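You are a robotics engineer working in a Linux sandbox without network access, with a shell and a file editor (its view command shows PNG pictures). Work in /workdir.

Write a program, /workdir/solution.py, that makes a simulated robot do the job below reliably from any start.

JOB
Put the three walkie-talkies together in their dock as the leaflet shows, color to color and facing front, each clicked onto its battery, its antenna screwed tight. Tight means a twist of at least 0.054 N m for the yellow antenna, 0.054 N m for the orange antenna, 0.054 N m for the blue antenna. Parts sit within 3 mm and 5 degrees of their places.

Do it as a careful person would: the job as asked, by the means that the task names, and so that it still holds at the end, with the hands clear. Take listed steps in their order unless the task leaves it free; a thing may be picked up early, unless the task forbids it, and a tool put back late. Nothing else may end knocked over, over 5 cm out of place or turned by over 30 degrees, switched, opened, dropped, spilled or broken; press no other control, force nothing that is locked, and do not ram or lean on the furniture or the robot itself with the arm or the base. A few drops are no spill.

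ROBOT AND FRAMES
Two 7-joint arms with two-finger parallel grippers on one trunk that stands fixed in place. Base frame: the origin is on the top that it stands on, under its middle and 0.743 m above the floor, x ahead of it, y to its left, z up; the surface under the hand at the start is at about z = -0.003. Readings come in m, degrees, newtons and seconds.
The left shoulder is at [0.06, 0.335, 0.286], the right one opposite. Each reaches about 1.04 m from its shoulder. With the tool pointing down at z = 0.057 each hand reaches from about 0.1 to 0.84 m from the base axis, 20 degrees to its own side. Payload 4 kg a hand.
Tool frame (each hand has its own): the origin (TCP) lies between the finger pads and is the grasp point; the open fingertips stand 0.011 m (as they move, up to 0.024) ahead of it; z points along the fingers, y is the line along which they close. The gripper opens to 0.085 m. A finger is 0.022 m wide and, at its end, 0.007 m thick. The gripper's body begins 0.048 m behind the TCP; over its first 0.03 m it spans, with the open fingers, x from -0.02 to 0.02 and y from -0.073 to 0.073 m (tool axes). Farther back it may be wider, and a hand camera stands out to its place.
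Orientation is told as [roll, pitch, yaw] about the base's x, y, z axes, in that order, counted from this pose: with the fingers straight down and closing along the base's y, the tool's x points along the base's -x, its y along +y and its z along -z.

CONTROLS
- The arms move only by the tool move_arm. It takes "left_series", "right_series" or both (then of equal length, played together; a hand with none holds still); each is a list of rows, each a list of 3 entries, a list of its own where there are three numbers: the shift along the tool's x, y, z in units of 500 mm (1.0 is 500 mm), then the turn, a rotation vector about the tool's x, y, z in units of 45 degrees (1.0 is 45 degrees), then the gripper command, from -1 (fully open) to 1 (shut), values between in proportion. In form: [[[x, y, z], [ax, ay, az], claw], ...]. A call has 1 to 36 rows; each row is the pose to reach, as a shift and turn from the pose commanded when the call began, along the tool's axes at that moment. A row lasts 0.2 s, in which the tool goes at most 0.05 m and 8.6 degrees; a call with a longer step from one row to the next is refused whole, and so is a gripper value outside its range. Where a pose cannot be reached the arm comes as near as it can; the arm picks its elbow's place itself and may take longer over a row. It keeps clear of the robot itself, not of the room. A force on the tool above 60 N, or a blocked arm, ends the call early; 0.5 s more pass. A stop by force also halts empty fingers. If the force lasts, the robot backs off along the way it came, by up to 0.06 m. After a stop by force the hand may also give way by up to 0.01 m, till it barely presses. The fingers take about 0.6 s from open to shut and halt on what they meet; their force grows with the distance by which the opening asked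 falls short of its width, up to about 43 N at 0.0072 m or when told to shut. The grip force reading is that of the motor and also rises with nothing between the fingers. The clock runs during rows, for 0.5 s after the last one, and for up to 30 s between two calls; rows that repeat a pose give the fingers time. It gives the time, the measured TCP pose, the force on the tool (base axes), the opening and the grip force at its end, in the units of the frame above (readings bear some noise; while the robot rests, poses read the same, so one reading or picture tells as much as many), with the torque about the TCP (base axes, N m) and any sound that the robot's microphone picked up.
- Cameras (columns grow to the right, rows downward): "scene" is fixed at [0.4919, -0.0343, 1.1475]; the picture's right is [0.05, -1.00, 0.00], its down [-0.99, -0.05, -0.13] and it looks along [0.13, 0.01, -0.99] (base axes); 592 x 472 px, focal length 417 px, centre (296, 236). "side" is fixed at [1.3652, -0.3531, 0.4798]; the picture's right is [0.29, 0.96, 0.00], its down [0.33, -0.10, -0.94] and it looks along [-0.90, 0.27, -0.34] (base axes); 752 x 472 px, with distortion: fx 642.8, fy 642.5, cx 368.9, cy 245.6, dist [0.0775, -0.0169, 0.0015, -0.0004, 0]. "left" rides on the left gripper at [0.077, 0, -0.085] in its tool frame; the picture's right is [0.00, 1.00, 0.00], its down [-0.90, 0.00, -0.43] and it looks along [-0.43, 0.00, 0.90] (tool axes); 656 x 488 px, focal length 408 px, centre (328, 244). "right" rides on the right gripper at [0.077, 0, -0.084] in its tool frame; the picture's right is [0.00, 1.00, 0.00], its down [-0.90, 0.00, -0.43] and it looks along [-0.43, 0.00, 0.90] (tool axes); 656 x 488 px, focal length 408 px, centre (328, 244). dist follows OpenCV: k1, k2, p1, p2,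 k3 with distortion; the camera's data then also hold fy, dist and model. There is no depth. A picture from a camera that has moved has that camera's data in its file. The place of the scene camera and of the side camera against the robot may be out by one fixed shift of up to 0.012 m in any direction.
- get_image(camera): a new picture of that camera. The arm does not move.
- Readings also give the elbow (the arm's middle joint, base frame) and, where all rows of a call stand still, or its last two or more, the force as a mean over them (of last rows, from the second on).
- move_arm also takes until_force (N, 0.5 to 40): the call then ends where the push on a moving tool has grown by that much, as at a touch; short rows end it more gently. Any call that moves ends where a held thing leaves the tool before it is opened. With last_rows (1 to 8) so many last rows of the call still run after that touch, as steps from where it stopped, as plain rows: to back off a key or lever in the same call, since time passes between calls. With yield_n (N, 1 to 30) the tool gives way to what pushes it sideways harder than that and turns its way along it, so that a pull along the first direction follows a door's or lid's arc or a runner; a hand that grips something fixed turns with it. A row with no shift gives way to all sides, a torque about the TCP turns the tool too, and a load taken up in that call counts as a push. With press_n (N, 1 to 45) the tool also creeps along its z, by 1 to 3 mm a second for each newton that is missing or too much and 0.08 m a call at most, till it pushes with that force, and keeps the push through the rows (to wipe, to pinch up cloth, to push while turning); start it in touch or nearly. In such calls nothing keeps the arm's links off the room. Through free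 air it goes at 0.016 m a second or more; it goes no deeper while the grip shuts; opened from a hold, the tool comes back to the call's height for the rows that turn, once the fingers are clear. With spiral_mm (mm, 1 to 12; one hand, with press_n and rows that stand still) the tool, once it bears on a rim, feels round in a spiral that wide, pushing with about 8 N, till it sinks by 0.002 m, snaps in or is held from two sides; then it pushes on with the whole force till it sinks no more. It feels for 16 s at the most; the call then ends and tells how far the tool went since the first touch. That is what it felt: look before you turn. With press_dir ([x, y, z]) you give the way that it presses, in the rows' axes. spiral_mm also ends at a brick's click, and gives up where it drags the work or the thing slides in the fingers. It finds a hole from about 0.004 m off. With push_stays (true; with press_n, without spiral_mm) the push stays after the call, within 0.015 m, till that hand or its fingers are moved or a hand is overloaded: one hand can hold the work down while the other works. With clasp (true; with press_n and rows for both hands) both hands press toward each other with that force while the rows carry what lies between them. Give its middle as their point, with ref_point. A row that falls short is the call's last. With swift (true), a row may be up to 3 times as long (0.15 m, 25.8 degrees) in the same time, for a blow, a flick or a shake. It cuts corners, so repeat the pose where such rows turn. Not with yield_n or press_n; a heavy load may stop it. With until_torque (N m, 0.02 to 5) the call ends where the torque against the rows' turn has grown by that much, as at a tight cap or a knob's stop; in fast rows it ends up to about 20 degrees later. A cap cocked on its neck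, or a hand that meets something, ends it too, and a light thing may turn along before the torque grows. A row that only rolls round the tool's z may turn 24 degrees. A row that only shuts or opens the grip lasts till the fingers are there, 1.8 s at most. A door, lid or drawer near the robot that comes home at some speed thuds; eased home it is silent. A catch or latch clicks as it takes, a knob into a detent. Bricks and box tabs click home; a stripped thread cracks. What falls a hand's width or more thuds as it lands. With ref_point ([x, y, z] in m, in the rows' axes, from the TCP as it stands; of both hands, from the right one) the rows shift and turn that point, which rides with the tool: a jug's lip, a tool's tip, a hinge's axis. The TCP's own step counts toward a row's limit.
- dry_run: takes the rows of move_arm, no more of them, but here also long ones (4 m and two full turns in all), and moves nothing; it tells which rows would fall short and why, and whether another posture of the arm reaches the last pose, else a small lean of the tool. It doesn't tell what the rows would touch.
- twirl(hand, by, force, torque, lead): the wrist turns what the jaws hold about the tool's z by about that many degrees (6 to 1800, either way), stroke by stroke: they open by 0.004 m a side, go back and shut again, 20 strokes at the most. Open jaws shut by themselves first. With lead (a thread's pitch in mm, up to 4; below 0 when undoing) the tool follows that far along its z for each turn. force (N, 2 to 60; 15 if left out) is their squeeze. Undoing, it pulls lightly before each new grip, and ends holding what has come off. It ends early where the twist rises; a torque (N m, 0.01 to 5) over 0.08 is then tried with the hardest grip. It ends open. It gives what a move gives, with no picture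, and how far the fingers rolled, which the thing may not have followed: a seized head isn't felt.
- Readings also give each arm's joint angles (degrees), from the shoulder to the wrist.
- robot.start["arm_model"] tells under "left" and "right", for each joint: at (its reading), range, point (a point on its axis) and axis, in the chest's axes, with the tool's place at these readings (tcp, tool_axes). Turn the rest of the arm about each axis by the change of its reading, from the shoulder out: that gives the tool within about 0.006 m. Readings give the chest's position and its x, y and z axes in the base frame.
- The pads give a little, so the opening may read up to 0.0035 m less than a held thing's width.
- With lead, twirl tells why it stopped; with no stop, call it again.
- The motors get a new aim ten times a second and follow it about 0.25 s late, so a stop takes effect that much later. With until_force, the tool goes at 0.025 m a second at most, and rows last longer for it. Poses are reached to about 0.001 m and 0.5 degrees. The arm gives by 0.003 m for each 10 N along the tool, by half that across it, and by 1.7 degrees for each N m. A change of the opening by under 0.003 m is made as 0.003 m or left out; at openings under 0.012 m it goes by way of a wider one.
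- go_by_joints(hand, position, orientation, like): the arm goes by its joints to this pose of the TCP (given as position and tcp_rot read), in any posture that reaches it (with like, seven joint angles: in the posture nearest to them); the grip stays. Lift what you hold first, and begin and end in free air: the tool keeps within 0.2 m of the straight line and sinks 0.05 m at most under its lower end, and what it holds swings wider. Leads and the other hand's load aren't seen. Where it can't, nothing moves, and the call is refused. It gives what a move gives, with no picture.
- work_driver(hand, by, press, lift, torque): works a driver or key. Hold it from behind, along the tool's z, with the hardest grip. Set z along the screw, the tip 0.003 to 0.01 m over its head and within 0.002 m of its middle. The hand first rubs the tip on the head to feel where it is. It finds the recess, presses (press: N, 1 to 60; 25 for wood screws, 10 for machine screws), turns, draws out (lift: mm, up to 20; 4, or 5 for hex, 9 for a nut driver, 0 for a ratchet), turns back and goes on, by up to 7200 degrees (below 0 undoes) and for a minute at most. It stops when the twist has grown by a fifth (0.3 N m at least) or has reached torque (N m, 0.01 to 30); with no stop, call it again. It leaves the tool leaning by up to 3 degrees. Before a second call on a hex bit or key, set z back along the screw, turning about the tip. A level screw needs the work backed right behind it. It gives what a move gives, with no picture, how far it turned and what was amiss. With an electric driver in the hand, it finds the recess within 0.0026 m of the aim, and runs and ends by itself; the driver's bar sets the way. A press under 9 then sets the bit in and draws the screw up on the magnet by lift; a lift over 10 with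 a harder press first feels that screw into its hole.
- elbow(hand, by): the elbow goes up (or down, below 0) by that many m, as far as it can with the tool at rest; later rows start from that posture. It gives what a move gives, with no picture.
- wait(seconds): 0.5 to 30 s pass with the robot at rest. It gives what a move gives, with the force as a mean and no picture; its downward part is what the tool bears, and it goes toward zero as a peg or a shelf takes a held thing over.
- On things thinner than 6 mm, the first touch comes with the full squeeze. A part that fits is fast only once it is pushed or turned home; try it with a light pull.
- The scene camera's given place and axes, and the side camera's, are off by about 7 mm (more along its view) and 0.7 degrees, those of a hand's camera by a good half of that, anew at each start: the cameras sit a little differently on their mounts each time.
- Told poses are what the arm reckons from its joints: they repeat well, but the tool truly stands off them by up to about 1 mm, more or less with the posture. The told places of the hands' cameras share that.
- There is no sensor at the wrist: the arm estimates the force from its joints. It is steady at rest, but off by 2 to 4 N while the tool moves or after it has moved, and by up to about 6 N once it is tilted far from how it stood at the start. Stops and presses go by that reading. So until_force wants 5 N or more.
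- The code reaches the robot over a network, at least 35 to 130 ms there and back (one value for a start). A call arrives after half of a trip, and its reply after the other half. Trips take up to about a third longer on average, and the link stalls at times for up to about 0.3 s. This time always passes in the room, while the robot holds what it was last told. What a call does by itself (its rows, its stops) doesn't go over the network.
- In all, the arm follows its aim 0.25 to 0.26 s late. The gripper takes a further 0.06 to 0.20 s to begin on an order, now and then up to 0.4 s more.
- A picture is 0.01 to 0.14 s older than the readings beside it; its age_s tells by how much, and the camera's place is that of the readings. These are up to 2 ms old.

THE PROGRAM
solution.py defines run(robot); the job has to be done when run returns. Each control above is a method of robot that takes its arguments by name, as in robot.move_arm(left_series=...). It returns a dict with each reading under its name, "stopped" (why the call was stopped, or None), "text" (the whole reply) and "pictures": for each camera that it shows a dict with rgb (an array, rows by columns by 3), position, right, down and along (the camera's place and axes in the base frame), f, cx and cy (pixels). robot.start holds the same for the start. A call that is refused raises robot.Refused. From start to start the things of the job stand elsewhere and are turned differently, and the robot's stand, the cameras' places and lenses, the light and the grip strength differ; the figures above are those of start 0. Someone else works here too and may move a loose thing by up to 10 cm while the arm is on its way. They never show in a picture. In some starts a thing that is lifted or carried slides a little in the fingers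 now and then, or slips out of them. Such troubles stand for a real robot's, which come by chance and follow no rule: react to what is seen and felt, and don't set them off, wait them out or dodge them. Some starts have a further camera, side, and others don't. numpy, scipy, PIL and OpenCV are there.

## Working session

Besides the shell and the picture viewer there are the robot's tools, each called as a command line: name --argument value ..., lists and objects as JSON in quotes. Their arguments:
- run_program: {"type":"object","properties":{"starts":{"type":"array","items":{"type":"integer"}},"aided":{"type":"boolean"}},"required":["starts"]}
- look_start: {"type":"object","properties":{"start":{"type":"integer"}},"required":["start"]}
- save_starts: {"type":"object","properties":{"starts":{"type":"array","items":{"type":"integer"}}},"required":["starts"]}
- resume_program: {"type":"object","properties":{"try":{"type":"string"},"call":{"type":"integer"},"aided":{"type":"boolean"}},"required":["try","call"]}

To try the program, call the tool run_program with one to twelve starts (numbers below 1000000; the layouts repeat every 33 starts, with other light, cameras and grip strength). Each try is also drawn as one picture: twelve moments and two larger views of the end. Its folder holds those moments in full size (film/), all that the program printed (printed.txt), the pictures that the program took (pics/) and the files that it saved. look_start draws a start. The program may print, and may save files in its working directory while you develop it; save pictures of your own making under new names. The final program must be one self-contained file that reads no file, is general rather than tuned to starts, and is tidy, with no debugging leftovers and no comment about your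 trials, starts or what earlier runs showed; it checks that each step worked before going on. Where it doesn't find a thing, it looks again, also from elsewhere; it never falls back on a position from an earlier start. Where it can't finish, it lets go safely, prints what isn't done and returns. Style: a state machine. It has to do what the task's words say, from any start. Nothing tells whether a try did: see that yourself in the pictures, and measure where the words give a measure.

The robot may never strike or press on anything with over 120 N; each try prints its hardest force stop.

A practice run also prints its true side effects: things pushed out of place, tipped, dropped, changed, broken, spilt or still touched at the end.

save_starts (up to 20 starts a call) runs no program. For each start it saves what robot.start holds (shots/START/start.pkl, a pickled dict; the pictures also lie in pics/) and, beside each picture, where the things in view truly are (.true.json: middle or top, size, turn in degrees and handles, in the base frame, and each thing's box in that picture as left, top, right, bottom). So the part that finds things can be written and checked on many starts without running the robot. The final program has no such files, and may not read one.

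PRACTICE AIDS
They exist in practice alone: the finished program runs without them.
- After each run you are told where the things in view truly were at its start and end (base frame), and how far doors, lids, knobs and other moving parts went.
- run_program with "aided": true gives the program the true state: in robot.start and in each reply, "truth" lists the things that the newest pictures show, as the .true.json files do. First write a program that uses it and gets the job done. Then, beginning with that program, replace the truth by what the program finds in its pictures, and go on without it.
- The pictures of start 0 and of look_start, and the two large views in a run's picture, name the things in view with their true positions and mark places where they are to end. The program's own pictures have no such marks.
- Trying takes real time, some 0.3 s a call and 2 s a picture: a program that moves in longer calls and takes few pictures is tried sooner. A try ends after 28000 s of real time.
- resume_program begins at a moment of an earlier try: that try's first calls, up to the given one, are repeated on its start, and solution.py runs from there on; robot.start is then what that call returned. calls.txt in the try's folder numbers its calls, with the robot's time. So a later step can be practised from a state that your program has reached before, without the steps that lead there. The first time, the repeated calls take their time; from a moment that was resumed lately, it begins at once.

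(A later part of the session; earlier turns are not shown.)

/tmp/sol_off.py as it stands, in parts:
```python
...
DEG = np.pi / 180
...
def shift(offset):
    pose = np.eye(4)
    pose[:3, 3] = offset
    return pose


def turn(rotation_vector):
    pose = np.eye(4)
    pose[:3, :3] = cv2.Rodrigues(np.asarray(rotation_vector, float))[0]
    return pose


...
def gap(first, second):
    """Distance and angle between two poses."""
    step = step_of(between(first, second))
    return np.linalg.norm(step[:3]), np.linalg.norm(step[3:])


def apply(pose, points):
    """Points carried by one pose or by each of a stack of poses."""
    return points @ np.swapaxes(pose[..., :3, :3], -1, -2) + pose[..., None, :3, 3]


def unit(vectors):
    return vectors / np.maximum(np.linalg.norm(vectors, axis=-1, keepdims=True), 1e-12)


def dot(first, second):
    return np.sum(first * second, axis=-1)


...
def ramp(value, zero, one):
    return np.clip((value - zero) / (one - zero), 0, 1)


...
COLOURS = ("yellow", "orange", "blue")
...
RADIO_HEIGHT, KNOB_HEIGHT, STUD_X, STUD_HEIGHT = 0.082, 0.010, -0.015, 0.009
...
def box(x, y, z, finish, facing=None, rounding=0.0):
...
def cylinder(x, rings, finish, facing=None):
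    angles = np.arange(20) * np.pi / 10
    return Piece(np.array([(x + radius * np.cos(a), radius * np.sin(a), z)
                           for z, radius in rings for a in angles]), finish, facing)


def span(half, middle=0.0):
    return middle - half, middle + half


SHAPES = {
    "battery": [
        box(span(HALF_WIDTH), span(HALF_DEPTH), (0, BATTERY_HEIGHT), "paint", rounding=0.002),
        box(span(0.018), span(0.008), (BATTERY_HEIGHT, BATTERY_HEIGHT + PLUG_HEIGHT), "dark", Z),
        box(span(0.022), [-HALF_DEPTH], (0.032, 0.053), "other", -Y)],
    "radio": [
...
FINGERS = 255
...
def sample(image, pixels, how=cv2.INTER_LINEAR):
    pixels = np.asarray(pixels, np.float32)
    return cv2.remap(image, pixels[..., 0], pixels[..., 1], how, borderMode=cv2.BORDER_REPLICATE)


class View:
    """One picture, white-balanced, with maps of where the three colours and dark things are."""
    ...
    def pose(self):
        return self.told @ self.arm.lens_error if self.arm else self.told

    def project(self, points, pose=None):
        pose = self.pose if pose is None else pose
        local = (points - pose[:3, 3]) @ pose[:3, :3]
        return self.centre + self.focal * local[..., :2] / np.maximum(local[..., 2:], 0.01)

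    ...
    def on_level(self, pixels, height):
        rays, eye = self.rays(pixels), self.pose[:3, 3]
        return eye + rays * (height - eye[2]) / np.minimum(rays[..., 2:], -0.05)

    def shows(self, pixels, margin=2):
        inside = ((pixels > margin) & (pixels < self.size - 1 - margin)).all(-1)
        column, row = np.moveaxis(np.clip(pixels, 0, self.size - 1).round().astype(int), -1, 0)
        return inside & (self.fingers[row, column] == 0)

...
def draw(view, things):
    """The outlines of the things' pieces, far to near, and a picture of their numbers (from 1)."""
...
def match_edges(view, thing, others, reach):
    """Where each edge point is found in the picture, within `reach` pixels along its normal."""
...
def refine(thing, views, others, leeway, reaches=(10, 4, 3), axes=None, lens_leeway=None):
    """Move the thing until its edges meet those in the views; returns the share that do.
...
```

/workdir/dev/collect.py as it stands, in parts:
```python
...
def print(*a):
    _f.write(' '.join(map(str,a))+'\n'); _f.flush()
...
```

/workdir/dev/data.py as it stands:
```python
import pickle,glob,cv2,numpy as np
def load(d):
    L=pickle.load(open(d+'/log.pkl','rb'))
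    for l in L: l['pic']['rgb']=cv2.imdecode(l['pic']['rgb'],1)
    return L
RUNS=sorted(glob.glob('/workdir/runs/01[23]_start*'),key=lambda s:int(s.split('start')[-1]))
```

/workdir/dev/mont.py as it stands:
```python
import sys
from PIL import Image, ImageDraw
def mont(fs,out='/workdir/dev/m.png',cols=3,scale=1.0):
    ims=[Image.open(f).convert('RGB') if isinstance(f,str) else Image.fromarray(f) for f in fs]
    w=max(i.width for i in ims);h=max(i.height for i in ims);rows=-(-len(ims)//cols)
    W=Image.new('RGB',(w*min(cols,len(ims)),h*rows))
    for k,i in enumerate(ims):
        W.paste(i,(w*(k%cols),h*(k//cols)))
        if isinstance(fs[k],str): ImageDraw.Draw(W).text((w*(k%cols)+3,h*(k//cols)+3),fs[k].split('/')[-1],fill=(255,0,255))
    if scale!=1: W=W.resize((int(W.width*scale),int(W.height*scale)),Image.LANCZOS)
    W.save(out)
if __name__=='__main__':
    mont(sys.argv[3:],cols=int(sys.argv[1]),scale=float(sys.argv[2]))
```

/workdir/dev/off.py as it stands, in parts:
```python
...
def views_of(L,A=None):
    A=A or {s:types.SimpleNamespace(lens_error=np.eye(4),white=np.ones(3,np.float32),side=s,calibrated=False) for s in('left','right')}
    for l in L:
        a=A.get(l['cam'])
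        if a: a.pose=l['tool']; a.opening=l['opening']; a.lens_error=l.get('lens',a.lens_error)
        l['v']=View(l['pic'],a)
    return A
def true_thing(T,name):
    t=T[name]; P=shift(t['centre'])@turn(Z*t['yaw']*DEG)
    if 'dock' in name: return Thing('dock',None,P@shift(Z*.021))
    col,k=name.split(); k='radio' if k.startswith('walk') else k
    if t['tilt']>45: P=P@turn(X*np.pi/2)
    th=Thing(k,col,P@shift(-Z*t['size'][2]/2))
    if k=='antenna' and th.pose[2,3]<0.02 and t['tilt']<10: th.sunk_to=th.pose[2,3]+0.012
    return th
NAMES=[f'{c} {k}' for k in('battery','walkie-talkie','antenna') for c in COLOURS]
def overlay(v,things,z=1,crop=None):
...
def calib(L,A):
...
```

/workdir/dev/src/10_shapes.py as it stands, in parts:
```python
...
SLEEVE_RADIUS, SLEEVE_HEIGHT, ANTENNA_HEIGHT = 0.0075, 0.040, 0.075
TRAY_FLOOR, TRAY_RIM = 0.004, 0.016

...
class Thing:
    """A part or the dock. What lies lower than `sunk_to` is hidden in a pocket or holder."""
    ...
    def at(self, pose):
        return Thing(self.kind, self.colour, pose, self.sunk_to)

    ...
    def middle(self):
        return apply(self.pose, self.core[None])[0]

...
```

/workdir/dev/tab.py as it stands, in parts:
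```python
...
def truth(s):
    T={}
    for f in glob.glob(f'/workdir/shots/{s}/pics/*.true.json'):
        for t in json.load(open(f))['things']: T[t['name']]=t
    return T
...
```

```bash
cd /workdir && cat >> dev/src/30_finding.py <<'EOF'


def stencil(view, thing, others=(), every=1):
    """Where the thing is drawn, and for each finish how much seeing it speaks for the thing."""
    outlines, numbers = draw(view, [thing, *others])
    finishes = np.full(256, "hidden", dtype="<U6")
    finishes[:len(outlines) + 1] = ["none"] + [o.finish if o.thing is thing else "hidden" for o in outlines]
    return finishes, numbers[::every, ::every]


def agreement(view, thing, others):
    """The share of the thing's drawing that the picture bears out; stray paint counts against it."""
    finishes, numbers = stencil(view, thing, others)
    drawn = np.uint8(~np.isin(finishes, ("none", "hidden")))[numbers]
    if drawn.sum() < 30:
        return 0.0
    margin = int(np.sqrt(drawn.sum()) / 4) + 2
    left, top, width, height = cv2.boundingRect(drawn)
    window = np.s_[max(top - margin, 0):top + height + margin, max(left - margin, 0):left + width + margin]
    numbers, drawn = numbers[window], drawn[window]
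    seen = {finish: image[window] for finish, image in view.paint.items()}
    paint = seen.get(thing.colour, 0 * seen["dark"])
    seen["other"], seen["brass"] = (1 - paint) * (0.6 + 0.4 * seen["dark"]), 1 - seen["dark"]
    borne = sum(seen[finish][(finishes == finish)[numbers]].sum() for finish in set(finishes) & set(seen))
    around = cv2.dilate(drawn, np.ones((2 * margin + 1,) * 2, np.uint8)) & (numbers == 0)
    return float(borne / (drawn.sum() + (ramp(paint, 0.4, 1) * around).sum()))


def resting(kind, colour, place, level):
    """The part in each way that it can rest on the level, with its middle over the place."""
    part = Thing(kind, colour)
    quarter = np.pi / 2
    faces = [0 * X, X * quarter] + ([] if kind == "antenna" else [-X * quarter, Y * quarter, -Y * quarter])
    for face in faces:
        for yaw in np.arange(0, 360, 20 if face.any() or kind != "antenna" else 360) * DEG:
            body = apply(turn(Z * yaw) @ turn(face), part.pieces[0].corners)
            offset = [*(place[:2] - body.mean(0)[:2]), level - body[:, 2].min()]
            yield part.at(shift(offset) @ turn(Z * yaw) @ turn(face))


def patches(view, colour, others):
    """Centres and areas (in pixels) of the patches of a colour that no known thing explains."""
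    explained = cv2.dilate(draw(view, others)[1], np.ones((5, 5), np.uint8))
    mask = np.uint8((view.paint[colour] > 0.7) & (explained == 0))
    mask = cv2.morphologyEx(mask, cv2.MORPH_OPEN, np.ones((3, 3), np.uint8))
    mask = cv2.morphologyEx(mask, cv2.MORPH_CLOSE, np.ones((7, 7), np.uint8))
    _, _, stats, centres = cv2.connectedComponentsWithStats(mask)
    return zip(centres[1:], stats[1:, cv2.CC_STAT_AREA])


def slide(view, part, evidence, every):
    """Slide the part along its level to where its drawing suits the picture best; gives the score."""
    finishes, numbers = stencil(view, part, every=every)
    worth = {part.colour: (1, 0), "dark": (0, 0.7), "other": (-0.4, 0.4)}
    pattern = np.float32([worth.get(finish, (0, 0)) for finish in finishes[:8]] + [(0, 0)] * 248)
    left, top, width, height = cv2.boundingRect(np.uint8((numbers > 0) & (numbers < FINGERS)))
    if width == 0:
        return -np.inf
    scores = cv2.matchTemplate(evidence[top:top + height + 20, left:left + width + 20],
                               pattern[numbers[top:top + height, left:left + width]], cv2.TM_CCORR)
    _, score, _, spot = cv2.minMaxLoc(scores)
    pixel = view.project(part.middle) + (np.array(spot) - 10) * every
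    part.pose = shift(view.on_level(pixel, part.middle[2]) - part.middle) @ part.pose
    return score


PAINT_AREA = {"battery": (6e-4, 9e-3), "radio": (6e-4, 12e-3), "antenna": (5e-5, 2e-3)}
AT_REST = np.array([0.01, 0.01, 0.002, 0.003, 0.003, 0.3])
ASKEW = np.array([0.01, 0.01, 0.01, 0.2, 0.2, 0.3])


def settle(view, part, others, leeway=AT_REST, reaches=(10, 4, 3)):
    """Fit the part to the view; gives a mark from 0 to 1."""
    return (refine(part, [view], others, leeway, reaches) + 2 * agreement(view, part, others)) / 3


def spot_part(view, kind, colour, level, others):
    """The best fit of the part to a patch of its colour, as (mark, part)."""
    fits = [(0.0, None)]
    for centre, area in patches(view, colour, others):
        place = view.on_level(centre, level + 0.03)
        scale = view.focal / np.linalg.norm(place - view.pose[:3, 3])
        if not PAINT_AREA[kind][0] < area / scale ** 2 < PAINT_AREA[kind][1] or scale < 550:
            continue
        every = int(np.ceil(scale / 500))
        evidence = np.dstack([view.paint[colour], view.paint["dark"]])[::every, ::every] * 2 - 1
        evidence[view.fingers[::every, ::every] > 0] = 0
        evidence = np.pad(evidence, ((10, 10), (10, 10), (0, 0)))
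        guesses = list(resting(kind, colour, place, level))
        if kind == "antenna":
            guesses.append(Thing(kind, colour, guesses[0].pose, level + HOLDER_HEIGHT))
        guesses.sort(key=lambda guess: -slide(view, guess, evidence, every))
        fits += [(settle(view, guess, others), guess) for guess in guesses[:5]
                 if agreement(view, guess, others) > 0.5]
    return max(fits, key=lambda fit: fit[0])
EOF
sed -i 's/^TRAY_FLOOR, TRAY_RIM = 0.004, 0.016/TRAY_FLOOR, TRAY_RIM, HOLDER_HEIGHT = 0.004, 0.012, 0.012/' dev/src/10_shapes.py
cat >> dev/off.py <<'EOF'
def prepared(r):
    """log with calibrated, white-balanced views"""
    L=load(r); A=views_of(L); C=calib(L,A)
    for s in C:
        l=[l for l in L if l['cam']==s and l['tag']=='cal'][0]; f,n=stencil(l['v'],C[s][0]); w=np.median(l['v'].rgb[(f=='grey')[n]],0)*[1.03,1,.97]; A[s].white=np.float32(w/w.mean())
    views_of(L,A); return L,A,C
def perr(p,t):
    if p is None: return 'none'
    d=(p.middle-t.middle)*1000
    a=np.arccos(np.clip(p.pose[:3,2]@t.pose[:3,2],-1,1)) if p.kind=='antenna' else gap(p.pose,t.pose)[1]
    return '%.1f,%.1f,%.0f'%(np.hypot(*d[:2]),d[2],a/DEG)+('XXX' if np.linalg.norm(d)>8 or a>.2 else '')
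EOF
cat > /tmp/t2.py <<'EOF'
import sys,time; sys.path.insert(0,'/workdir/dev')
from off import *
for r in RUNS:
    L,A,C=prepared(r)
    for l in L:
        if l['tag']!=sys.argv[1]: continue
        v=l['v']; T=l['T']; d=true_thing(T,'walkie-talkie dock'); out=[]; t0=time.time()
        for n in NAMES:
            t=true_thing(T,n)
            vis=v.shows(v.project(t.middle),15)
            q,p=spot_part(v,t.kind,t.colour,d.pose[2,3]-.038,[d])
            if vis: out.append('%s%s %.2f(%s)'%(t.colour[0],t.kind[0].upper(),q,perr(p,t)))
            elif q>.6: out.append('[%s%s %.2f%s]'%(t.colour[0],t.kind[0].upper(),q,'X'*('XXX' in perr(p,t))))
        print(r[-2:],l['cam'][0],'%.0fs'%(time.time()-t0),*out)
EOF
time python3 /tmp/t2.py tray
```

```text
t2 r 1s yB 0.79(1.0,-1.1,0) oB 0.85(1.0,-0.8,0) bB 0.74(1.4,-0.6,179XXX) yA 0.72(1.1,-0.6,0) oA 0.77(1.2,-0.5,0) bA 0.75(0.8,-0.5,0)
t2 l 1s [yB 0.69X] [oB 0.72X] [bB 0.73X] yR 0.69(0.5,-0.5,1) oR 0.87(0.3,-0.1,1) bR 0.87(0.5,-0.7,0)
t5 r 1s yB 0.88(0.4,-0.8,179XXX) oB 0.85(0.7,-1.3,180XXX) bB 0.86(0.6,-1.1,0) [yR 0.62X] yA 0.77(0.9,0.5,0) oA 0.78(1.0,0.5,0) bA 0.82(0.9,0.5,0)
t5 l 1s [yB 0.62X] [oB 0.65X] [bB 0.74X] yR 0.81(1.8,-1.2,1) oR 0.82(0.2,-0.7,0) bR 0.88(1.0,-0.7,0)
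t6 r 1s yB 0.81(0.3,-0.7,179XXX) oB 0.90(0.7,-0.8,179XXX) bB 0.77(0.8,-0.7,179XXX) [oR 0.61X] yA 0.80(1.5,-0.6,0) oA 0.83(0.8,-0.5,0) bA 0.85(0.5,-0.5,0)
t8 r 2s yB 0.85(0.8,-0.4,180XXX) oB 0.88(0.7,-0.5,180XXX) bB 0.89(1.9,-0.5,0) yA 0.83(1.9,0.6,0) oA 0.80(1.7,0.6,0) bA 0.85(1.0,0.6,0)
t8 l 1s [yB 0.67X] [oB 0.77X] [bB 0.73X] yR 0.81(0.2,-0.5,0) oR 0.86(1.6,-0.4,0) bR 0.86(1.9,-0.7,1) [yA 0.95X]
t9 r 2s yB 0.87(0.4,-1.0,0) oB 0.85(0.3,-1.0,180XXX) bB 0.87(0.8,-1.1,1) yA 0.82(1.7,0.5,0) oA 0.81(1.2,0.6,0) bA 0.84(0.9,0.6,0)
t9 l 1s [oB 0.71X] [bB 0.73X] yR 0.81(0.6,-0.9,0) oR 0.88(0.3,-0.9,0) bR 0.96(0.6,-1.2,0)
11 r 1s yB 0.86(1.0,-0.8,180XXX) oB 0.89(0.3,-0.6,0) bB 0.85(2.1,-0.4,1) yA 0.82(0.9,-0.5,0) oA 0.80(0.6,-0.4,0) bA 0.80(0.3,-0.4,0)
11 l 1s [yB 0.65X] [oB 0.70X] [bB 0.68X] yR 0.79(1.9,-0.5,0) oR 0.86(0.7,-0.5,0) bR 0.90(1.0,-0.6,0)
12 r 1s yB 0.89(1.6,-0.4,1) oB 0.88(0.2,-0.2,0) bB 0.86(2.6,-0.4,2) yA 0.83(1.9,-0.5,0) oA 0.85(1.0,-0.4,0) bA 0.80(1.1,-0.6,0)
12 l 1s [yB 0.69X] [oB 0.70X] [bB 0.75X] yR 0.83(1.9,-0.6,0) oR 0.89(2.4,-0.4,1) bR 0.88(3.1,-0.7,2)
13 r 1s yB 0.87(0.5,-0.6,0) oB 0.82(0.7,-0.7,180XXX) bB 0.87(0.9,-0.8,0) yA 0.82(1.0,-0.5,0) oA 0.83(0.5,-0.5,0) bA 0.83(1.6,-0.5,0)
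13 l 1s [bB 0.75X] yR 0.79(1.0,-0.9,2) oR 0.81(0.2,-0.5,0) bR 0.91(1.0,-0.7,0)
16 r 1s yB 0.88(1.3,-0.5,0) oB 0.86(0.4,-0.8,180XXX) bB 0.86(2.1,-0.8,1) yA 0.80(1.3,-0.5,0) oA 0.81(0.4,-0.5,0) bA 0.83(0.3,-0.5,0)
16 l 1s [oB 0.65X] [bB 0.74X] yR 0.77(2.6,-0.9,1) oR 0.83(1.8,-0.4,1) bR 0.87(1.5,-1.0,0) [oA 0.61X]
24 r 1s yB 0.86(0.7,-0.8,0) oB 0.88(0.3,-0.6,0) bB 0.83(1.0,-0.6,1) yA 0.85(1.0,-0.5,0) oA 0.82(0.6,-0.4,0) bA 0.84(0.7,-0.5,0)
24 l 1s [yB 0.64X] [oB 0.74X] [bB 0.69X] yR 0.81(1.3,-0.8,0) oR 0.85(1.1,-0.6,0) bR 0.90(0.8,-1.0,0)
25 r 2s yB 0.87(0.4,-0.7,1) oB 0.83(0.3,-1.0,180XXX) bB 0.84(0.1,-0.8,1) yA 0.86(0.6,-0.4,0) oA 0.82(0.3,-0.5,0) bA 0.82(1.0,-0.4,0)
25 l 1s [yB 0.73X] [oB 0.71X] [bB 0.78X] yR 0.82(1.9,-1.0,0) oR 0.86(0.3,-0.2,1) bR 0.83(0.9,-0.3,1)
31 r 1s yB 0.88(0.8,-0.3,1) oB 0.85(1.7,-0.6,180XXX) bB 0.84(0.8,-0.5,1) yA 0.79(0.9,-0.5,0) oA 0.80(0.8,-0.5,0) bA 0.81(1.2,-0.4,0)
31 l 1s [oB 0.69X] [bB 0.70X] yR 0.84(1.6,-0.9,0) oR 0.96(1.0,-0.7,0) bR 0.96(0.4,-0.8,0)
32 r 1s yB 0.80(0.6,-0.4,0) oB 0.81(1.0,-0.7,179XXX) bB 0.66(0.1,-0.3,0) yA 0.75(0.9,0.5,0) oA 0.77(1.4,0.5,0) bA 0.74(1.1,0.5,0)
32 l 1s [yB 0.64X] [oB 0.68X] [bB 0.68X] yR 0.87(0.5,-1.0,0) oR 0.92(0.4,-1.9,0) bR 0.87(0.7,-0.8,2)
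33 r 2s yB 0.87(1.5,-0.8,0) oB 0.86(1.0,-0.8,180XXX) bB 0.83(2.0,-0.8,179XXX) yA 0.79(1.7,0.5,0) oA 0.81(1.2,0.6,0) bA 0.83(1.9,0.6,0)
33 l 1s [yB 0.65X] [oB 0.70X] [bB 0.81X] yR 0.85(1.2,-0.7,0) oR 0.94(0.6,-0.8,0) bR 0.90(0.1,-0.7,0)
real	0m43.882s
user	0m43.762s
sys	0m0.834s
```

```bash
cd /workdir && cat > /tmp/t3.py <<'EOF'
import sys,time; sys.path.insert(0,'/workdir/dev')
from off import *
ims=[]
for r in RUNS[1::3]:
    L,A,C=prepared(r)
    for l in L:
        if l['tag']!='near': continue
        v=l['v']; T=l['T']; P=[true_thing(T,n) for n in NAMES]
        t=min(P,key=lambda t:np.linalg.norm(v.project(t.middle)-v.centre)); O=[o for o in P if o is not t]
        p=t.at(t.pose); q=settle(v,p,O); print(r[-2:],t,'%.2f %.2f'%(q,agreement(v,p,O)),perr(p,t))
        ims.append(overlay(v,[p],2,(p.middle,95)))
mont(ims[:25],cols=5,scale=1)
EOF
time python3 /tmp/t3.py | paste - - -
```

```text
t5 yellow battery 0.90 0.86 0.5,-1.7,0	t5 orange battery 0.82 0.79 0.6,-1.3,0	t5 blue antenna 0.86 0.90 0.4,0.1,0
t5 yellow radio 0.81 0.83 1.0,-1.7,0	t5 orange radio 0.90 0.90 0.3,-2.0,0	t5 blue radio 0.87 0.87 0.8,-2.7,0
t9 yellow battery 0.91 0.87 0.8,-2.1,0	t9 orange battery 0.83 0.79 0.3,-2.1,0	t9 blue antenna 0.90 0.92 0.7,0.4,0
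t9 yellow radio 0.77 0.79 0.2,-1.5,0	t9 orange radio 0.86 0.87 1.1,-2.0,0	t9 blue radio 0.82 0.91 0.7,-1.6,1
13 yellow battery 0.85 0.80 0.4,-0.6,0	13 orange battery 0.77 0.73 0.8,-1.0,0	13 blue antenna 0.87 0.90 0.9,0.1,0
13 yellow radio 0.74 0.78 0.1,-1.3,0	13 orange radio 0.88 0.88 1.0,-2.0,1	13 blue radio 0.90 0.88 1.4,-2.4,0
25 yellow battery 0.91 0.87 0.8,-1.9,0	25 orange battery 0.85 0.81 0.7,-1.4,0	25 blue antenna 0.87 0.89 0.9,0.2,0
25 yellow radio 0.77 0.69 0.3,0.4,0	25 orange radio 0.76 0.71 1.1,-0.4,1	25 blue radio 0.82 0.84 0.7,-0.6,1
33 yellow battery 0.81 0.80 1.0,-1.4,0	33 orange battery 0.83 0.79 0.6,-0.9,0	33 blue antenna 0.85 0.88 0.7,0.3,0
33 yellow radio 0.82 0.88 1.3,-1.1,0	33 orange radio 0.83 0.81 1.5,-1.2,0	33 blue radio 0.88 0.90 0.6,-1.1,0
real	0m7.679s
user	0m7.638s
sys	0m0.428s
```

View /workdir/dev/m.png

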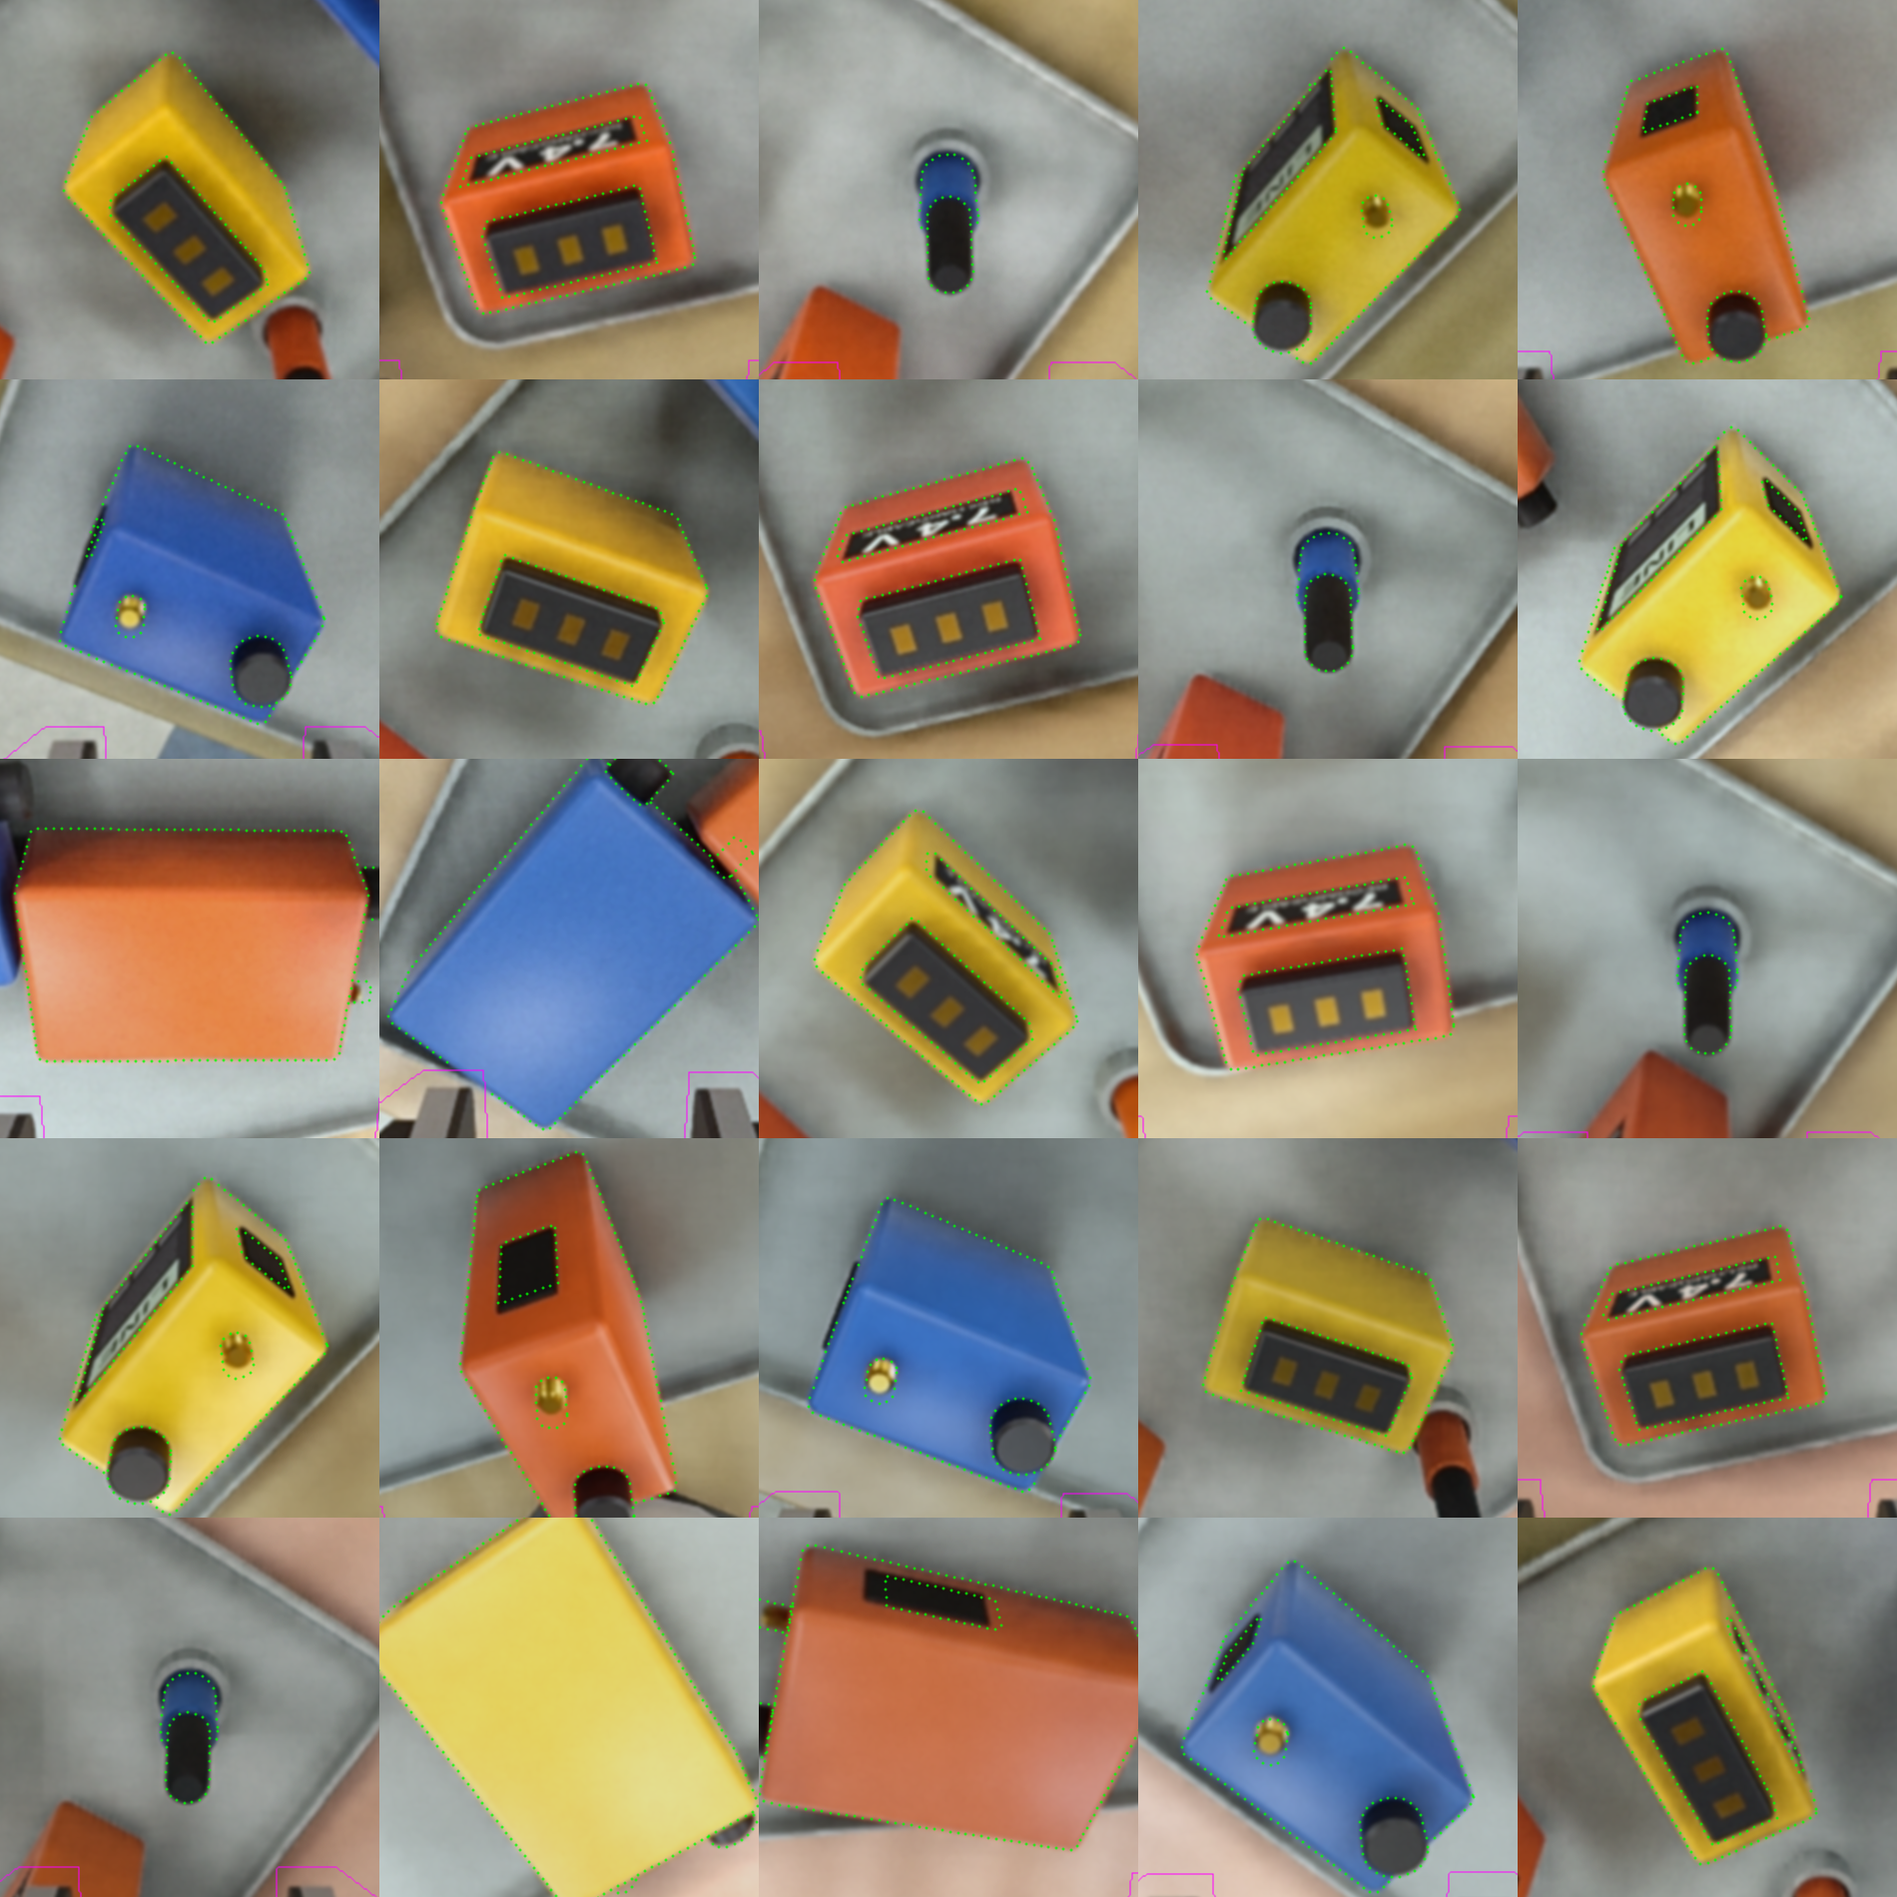

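```bash
cd /workdir && cat > /tmp/t4.py <<'EOF'
import sys,time; sys.path.insert(0,'/workdir/dev')
from off import *
kind=sys.argv[1]
D=[]
for r in RUNS:
    L,A,C=prepared(r)
    for l in L:
        if l['tag']!='near': continue
        v=l['v']; T=l['T']; P=[true_thing(T,n) for n in NAMES]
        for t in P:
            if t.kind==kind and v.shows(v.project(t.middle),90):
                O=[o for o in P if o is not t and np.linalg.norm(o.middle-t.middle)<.13]; p=t.at(t.pose); settle(v,p,O,np.array([.01,.01,0,0,0,.3])); D.append((v,p,O))
D=D[:60]; print(len(D))
def build(q):
    q={k:x/1000 for k,x in q.items()}
    if kind=='battery': SHAPES[kind]=[box(span(q['w']),span(q['d']),(0,q['h']),'paint',rounding=q['r']),box(span(q['pw']),span(q['pd']),(q['h'],q['pt']),'dark',Z),box(span(q['lw']),[-q['d']],(q['l0'],q['l1']),'other',-Y)]
    if kind=='radio': SHAPES[kind]=[box(span(q['w']),span(q['d']),(0,q['h']),'paint',rounding=q['r']),cylinder(q['kx'],[(q['h'],q['kr']),(q['kt'],q['kr'])],'dark',Z),cylinder(STUD_X,[(q['h'],q['sr']),(q['st'],q['sr'])],'brass',Z),box(span(q['lw']),[-q['d']],(q['l0'],q['l1']),'other',-Y),box([-q['w']-q['ko']],span(q['kw']),(q['k0'],q['k1']),'dark',-X)]
    if kind=='antenna': SHAPES[kind]=[cylinder(0,[(0,q['r']),(q['h'],q['r1'])],'paint'),cylinder(0,[(q['h'],q['w0']),(q['t']-.003,q['w1']),(q['t'],q['w2'])],'dark',Z)]
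def ev(q):
    build(q); s=[]
    for v,t,O in D:
        p=t.at(t.pose); refine(p,[v],O,[.01,.01,0,0,0,.3],(3,)); e=match_edges(v,p,O,5)
        err=dot(e.normals,v.project(apply(p.pose,e.points)))-e.targets; s.append(np.mean(e.weights/(1+err**2/1.5)))
    return np.mean(s)
Q=dict(battery=dict(w=27,d=16,h=58,r=2,pw=18,pd=8,pt=66,lw=21,l0=32,l1=53),radio=dict(w=27,d=16,h=82,r=2,kx=17,kr=6.5,kt=92,sr=3,st=88,lw=21,l0=8,l1=74,ko=1,kw=7,k0=40,k1=66),antenna=dict(r=7.5,r1=7.5,h=40,w0=5.5,w1=5,w2=3,t=75))[kind]
b=ev(Q); print(b)
for st in (1,.4,.2):
    for k in Q:
        for sg in (1,-1):
            n=0
            while True:
                q=dict(Q); q[k]=round(q[k]+sg*st,2); c=ev(q) if q[k]>0 else 0
                if c>b: b,Q=c,q; n+=1
                else: break
            if n: break
    print(kind,round(b,4),Q,flush=True)
EOF
export OMP_NUM_THREADS=1; (python3 /tmp/t4.py battery; python3 /tmp/t4.py antenna) & python3 /tmp/t4.py radio; wait
```

```text
60
0.6203271583289663
battery 0.6775 {'w': 27, 'd': 16, 'h': 58, 'r': 2, 'pw': 18, 'pd': 8, 'pt': 65, 'lw': 20, 'l0': 32, 'l1': 51}
60
0.5366519485609774
radio 0.5748 {'w': 27, 'd': 16, 'h': 81, 'r': 3, 'kx': 17, 'kr': 6.5, 'kt': 90, 'sr': 2, 'st': 87, 'lw': 21, 'l0': 6, 'l1': 74, 'ko': 1, 'kw': 7, 'k0': 39, 'k1': 68}
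battery 0.7018 {'w': 27, 'd': 16, 'h': 57.6, 'r': 2.4, 'pw': 17.6, 'pd': 7.6, 'pt': 65.4, 'lw': 20, 'l0': 31.6, 'l1': 51.4}
battery 0.7022 {'w': 27, 'd': 16, 'h': 57.6, 'r': 2.4, 'pw': 17.6, 'pd': 7.6, 'pt': 65.4, 'lw': 20, 'l0': 31.8, 'l1': 51.4}
radio 0.6001 {'w': 27, 'd': 16.4, 'h': 81.4, 'r': 3.4, 'kx': 17, 'kr': 6.5, 'kt': 90.4, 'sr': 2.4, 'st': 86.2, 'lw': 21, 'l0': 7.6, 'l1': 74.8, 'ko': 0.6, 'kw': 7, 'k0': 39.4, 'k1': 68}
radio 0.609 {'w': 27, 'd': 16.4, 'h': 81.6, 'r': 3.4, 'kx': 17, 'kr': 6.5, 'kt': 90.6, 'sr': 2.8, 'st': 86.2, 'lw': 21, 'l0': 7.6, 'l1': 75.2, 'ko': 0.6, 'kw': 7, 'k0': 39.2, 'k1': 68}
60
0.6681368101635278
antenna 0.7231 {'r': 8.5, 'r1': 6.5, 'h': 40, 'w0': 5.5, 'w1': 5, 'w2': 4, 't': 75}
antenna 0.7527 {'r': 8.9, 'r1': 6.1, 'h': 40, 'w0': 5.5, 'w1': 5, 'w2': 4, 't': 75}
antenna 0.7857 {'r': 9.1, 'r1': 6.1, 'h': 40, 'w0': 5.7, 'w1': 5, 'w2': 3.6, 't': 75}
```

```bash
cd /workdir && ls runs/005_start0 runs/005_start0/pics runs/004_start0 | head -80; cat dev/base.py | head -60
```

```text
runs/004_start0:
calls.txt
film
film.png
pics
printed.txt
snap000_left.pkl
snap001_left.pkl
snap002_left.pkl
snap003_left.pkl
snap004_left.pkl
snap005_right.pkl
snap006_right.pkl
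snap007_right.pkl
snap008_right.pkl
snap009_right.pkl
snap010_right.pkl
snap011_right.pkl
snap012_right.pkl
snap013_right.pkl
snap014_right.pkl
snap015_right.pkl
solution.py

runs/005_start0:
calls.txt
film
film.png
pics
printed.txt
snap000_right.pkl
snap001_right.pkl
snap002_right.pkl
snap003_right.pkl
snap004_right.pkl
snap005_right.pkl
snap006_left.pkl
snap007_left.pkl
snap008_left.pkl
snap009_left.pkl
snap010_left.pkl
snap011_left.pkl
snap012_left.pkl
snap013_right.pkl
snap014_right.pkl
snap015_right.pkl
snap016_right.pkl
snap017_right.pkl
snap018_right.pkl
snap019_right.pkl
snap020_right.pkl
snap021_right.pkl
solution.py

runs/005_start0/pics:
000_left.json
000_left.png
000_right.json
000_right.png
000_scene.json
000_scene.png
000_side.json
000_side.png
005_right.json
005_right.png
009_right.json
009_right.png
011_right.json
011_right.png
017_right.json
017_right.png
019_right.json
019_right.png
023_right.json
023_right.png
027_left.json
027_left.png
031_left.json
031_left.png
033_left.json
import numpy as np, pickle, time
from scipy.spatial.transform import Rotation as Rot
R0=np.diag([-1.,1,-1])
def rpy2R(r): return Rot.from_euler('xyz',r,degrees=True).as_matrix()@R0
def R2rpy(R): return Rot.from_matrix(R@R0).as_euler('xyz',degrees=True)
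class B:
    def __init__(s,robot):
        s.r=robot; s.last=robot.start; s.claw={'left':-1,'right':-1}; s.n=0; s.T={}; s.note(robot.start)
    def note(s,o):
        s.last=o
        for t in o.get('truth',[]) or []: s.T[t['name']]=t
        return o
    def pose(s,h): return np.array(s.last[h+'_position']),rpy2R(s.last[h+'_tcp_rot'])
    def move(s,h,p=None,R=None,claw=None,step=0.04,hold=1,**kw):
        while True:
            p0,Ra=s.pose(h)
            if p is None: p=p0
            if R is None: R=Ra
            if claw is not None: s.claw[h]=claw
            d=Ra.T@(np.array(p)-p0); w=np.degrees(Rot.from_matrix(Ra.T@R).as_rotvec())
            n=max(1,int(np.ceil(max(np.linalg.norm(d)/step,np.linalg.norm(w)/8))))
            m=min(n,36-hold)
            rows=[[(d*i/n/0.5).tolist(),(w*i/n/45).tolist(),s.claw[h]] for i in range(1,m+1)]
            rows+=[rows[-1]]*hold
            o=s.note(s.r.move_arm(**{h+'_series':rows},**kw))
            if m==n or o['stopped']: return o
    def snap(s,h,tag=''):
        o=s.r.get_image(camera=h)
        for t in o.get('truth',[]) or []: s.T[t['name']]=t
        pic=dict(o['pictures'][h]); 
        pickle.dump(dict(pic=pic,read={k:v for k,v in s.last.items() if k not in('pictures','truth')},T=dict(s.T),cam=h),open(f'snap{s.n:03d}_{h}{tag}.pkl','wb')); s.n+=1
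        return o
def show(tag,o,h):
    extra={k:v for k,v in o.items() if not k.startswith(('left','right','chest','truth','pictures','text','time_s','stopped'))}
    print(tag,'t',o['time_s'],'stop',o['stopped'],o[h+'_position'],o[h+'_tcp_rot'],'F',o[h+'_contact_force'],'M',o[h+'_moment'],'op',o[h+'_opening'],o[h+'_grip_force'],extra)
def cl(w): return float(np.clip(1-2*w/0.085,-1,1))
```

```bash
cd /workdir && python3 dev/mont.py 6 0.5 $(ls runs/005_start0/pics/*.png | tail -n +5)
```

```text
(no output)
```

View /workdir/dev/m.png

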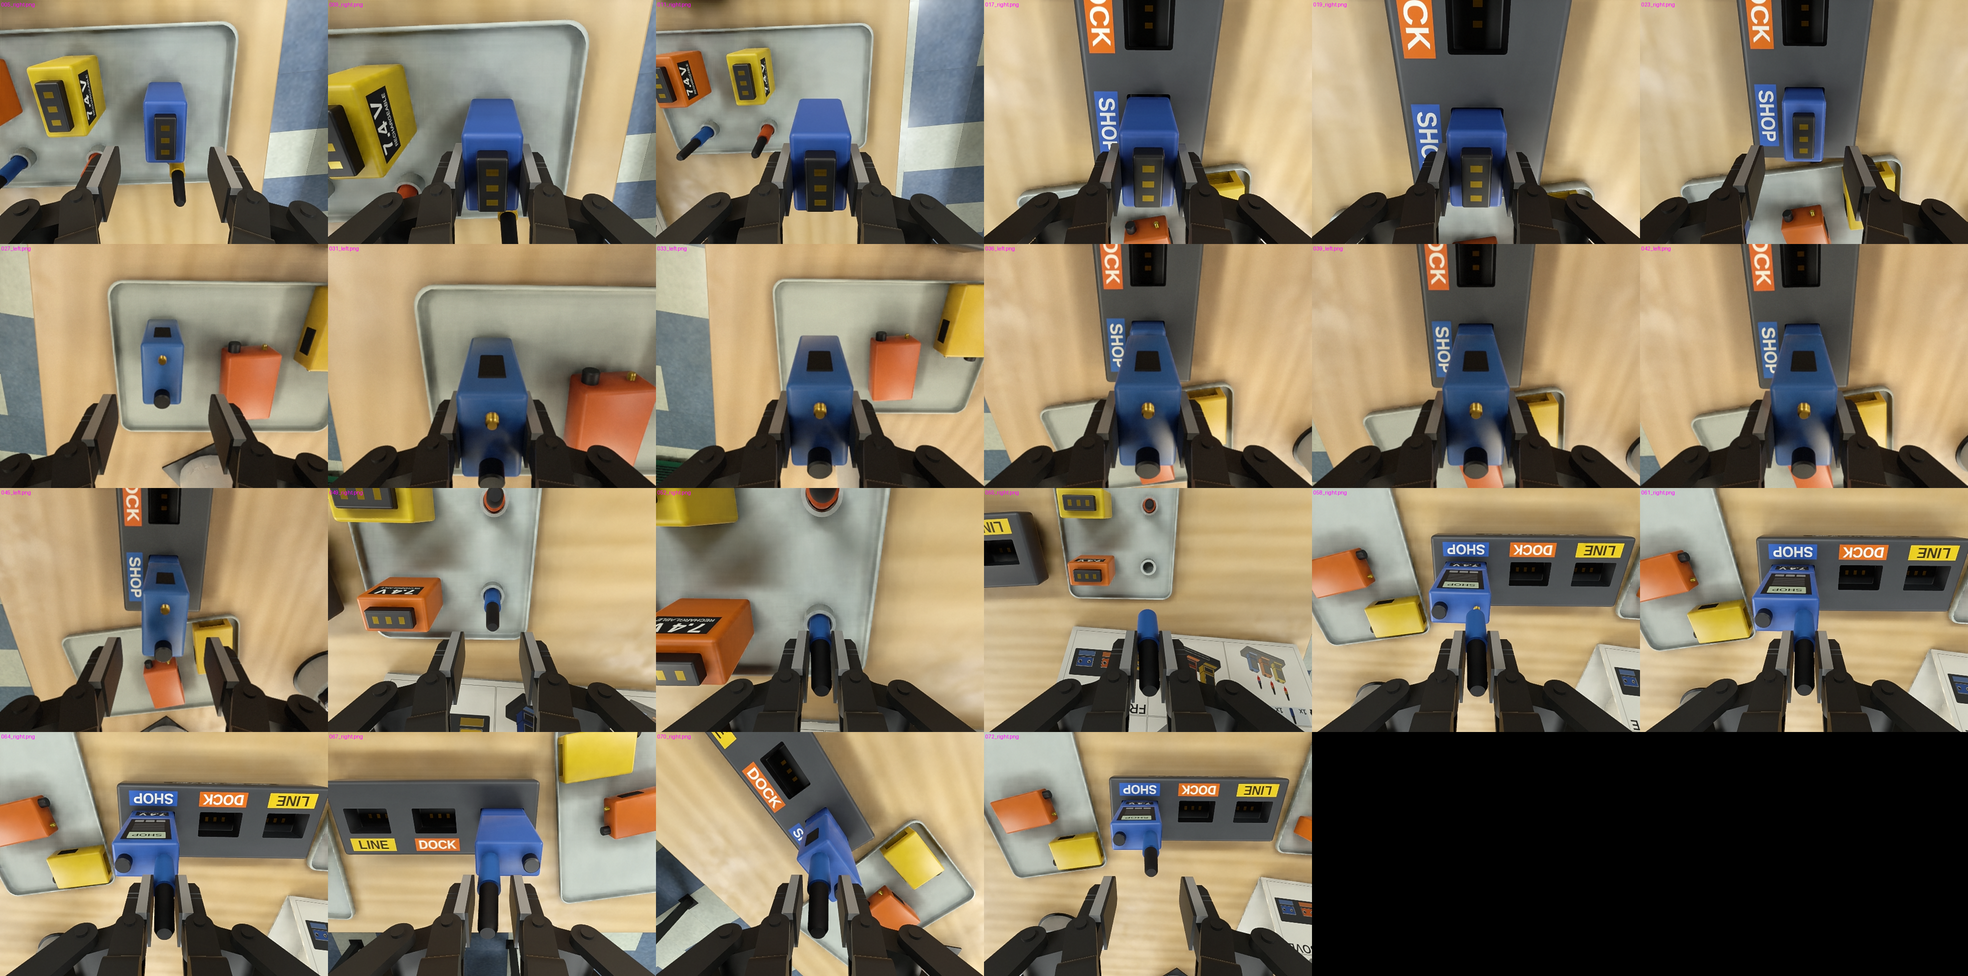

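```bash
cd /workdir && cat > /tmp/t5.py <<'EOF'
import sys,time; sys.path.insert(0,'/workdir/dev')
from off import *; from tab import truth
ims=[]
def prof(pic,t):
    v=View(pic); eye=v.pose[:3,3]; side=unit(np.cross(Z,t.middle-eye))
    u,h=np.meshgrid(np.arange(-150,150)*1e-4,np.arange(850,-100,-1)*1e-4)
    im=sample(pic['rgb'] if 'dist' not in pic else np.uint8(np.clip(v.rgb*255,0,255)),v.project(t.pose[:3,3]+u[...,None]*side+h[...,None]*Z),cv2.INTER_CUBIC)
    for z in range(0,90,10): cv2.line(im,(0,850-z*10),(20,850-z*10),(255,0,255),1)
    for x in (75,150,225): cv2.line(im,(x,900),(x,950),(255,0,255),1)
    return im
for n in (15,):
    d=pickle.load(open(f'runs/005_start0/snap{n:03d}_right.pkl','rb')); ims.append(prof(d['pic'],true_thing(d['T'],'blue antenna')))
c=[]
for s in range(33):
    d=pickle.load(open(f'/workdir/shots/{s}/start.pkl','rb')); T=truth(s)
    for cam,p in d['pictures'].items():
        for col in COLOURS:
            t=true_thing(T,col+' antenna'); e=t.middle-p['position']
            if unit(e)@p['along']>.87: c.append((p['f']/np.linalg.norm(e)*np.hypot(*unit(e)[:2])**2,p,t))
c.sort(key=lambda x:-x[0])
for q,p,t in c[:5]: print(q); ims.append(prof(p,t))
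mont(ims,cols=6,scale=.7)
EOF
python3 /tmp/t5.py
```

```text
736.2627110262783
728.1401595865653
723.7153003945888
711.5473054154043
705.822388885676
```

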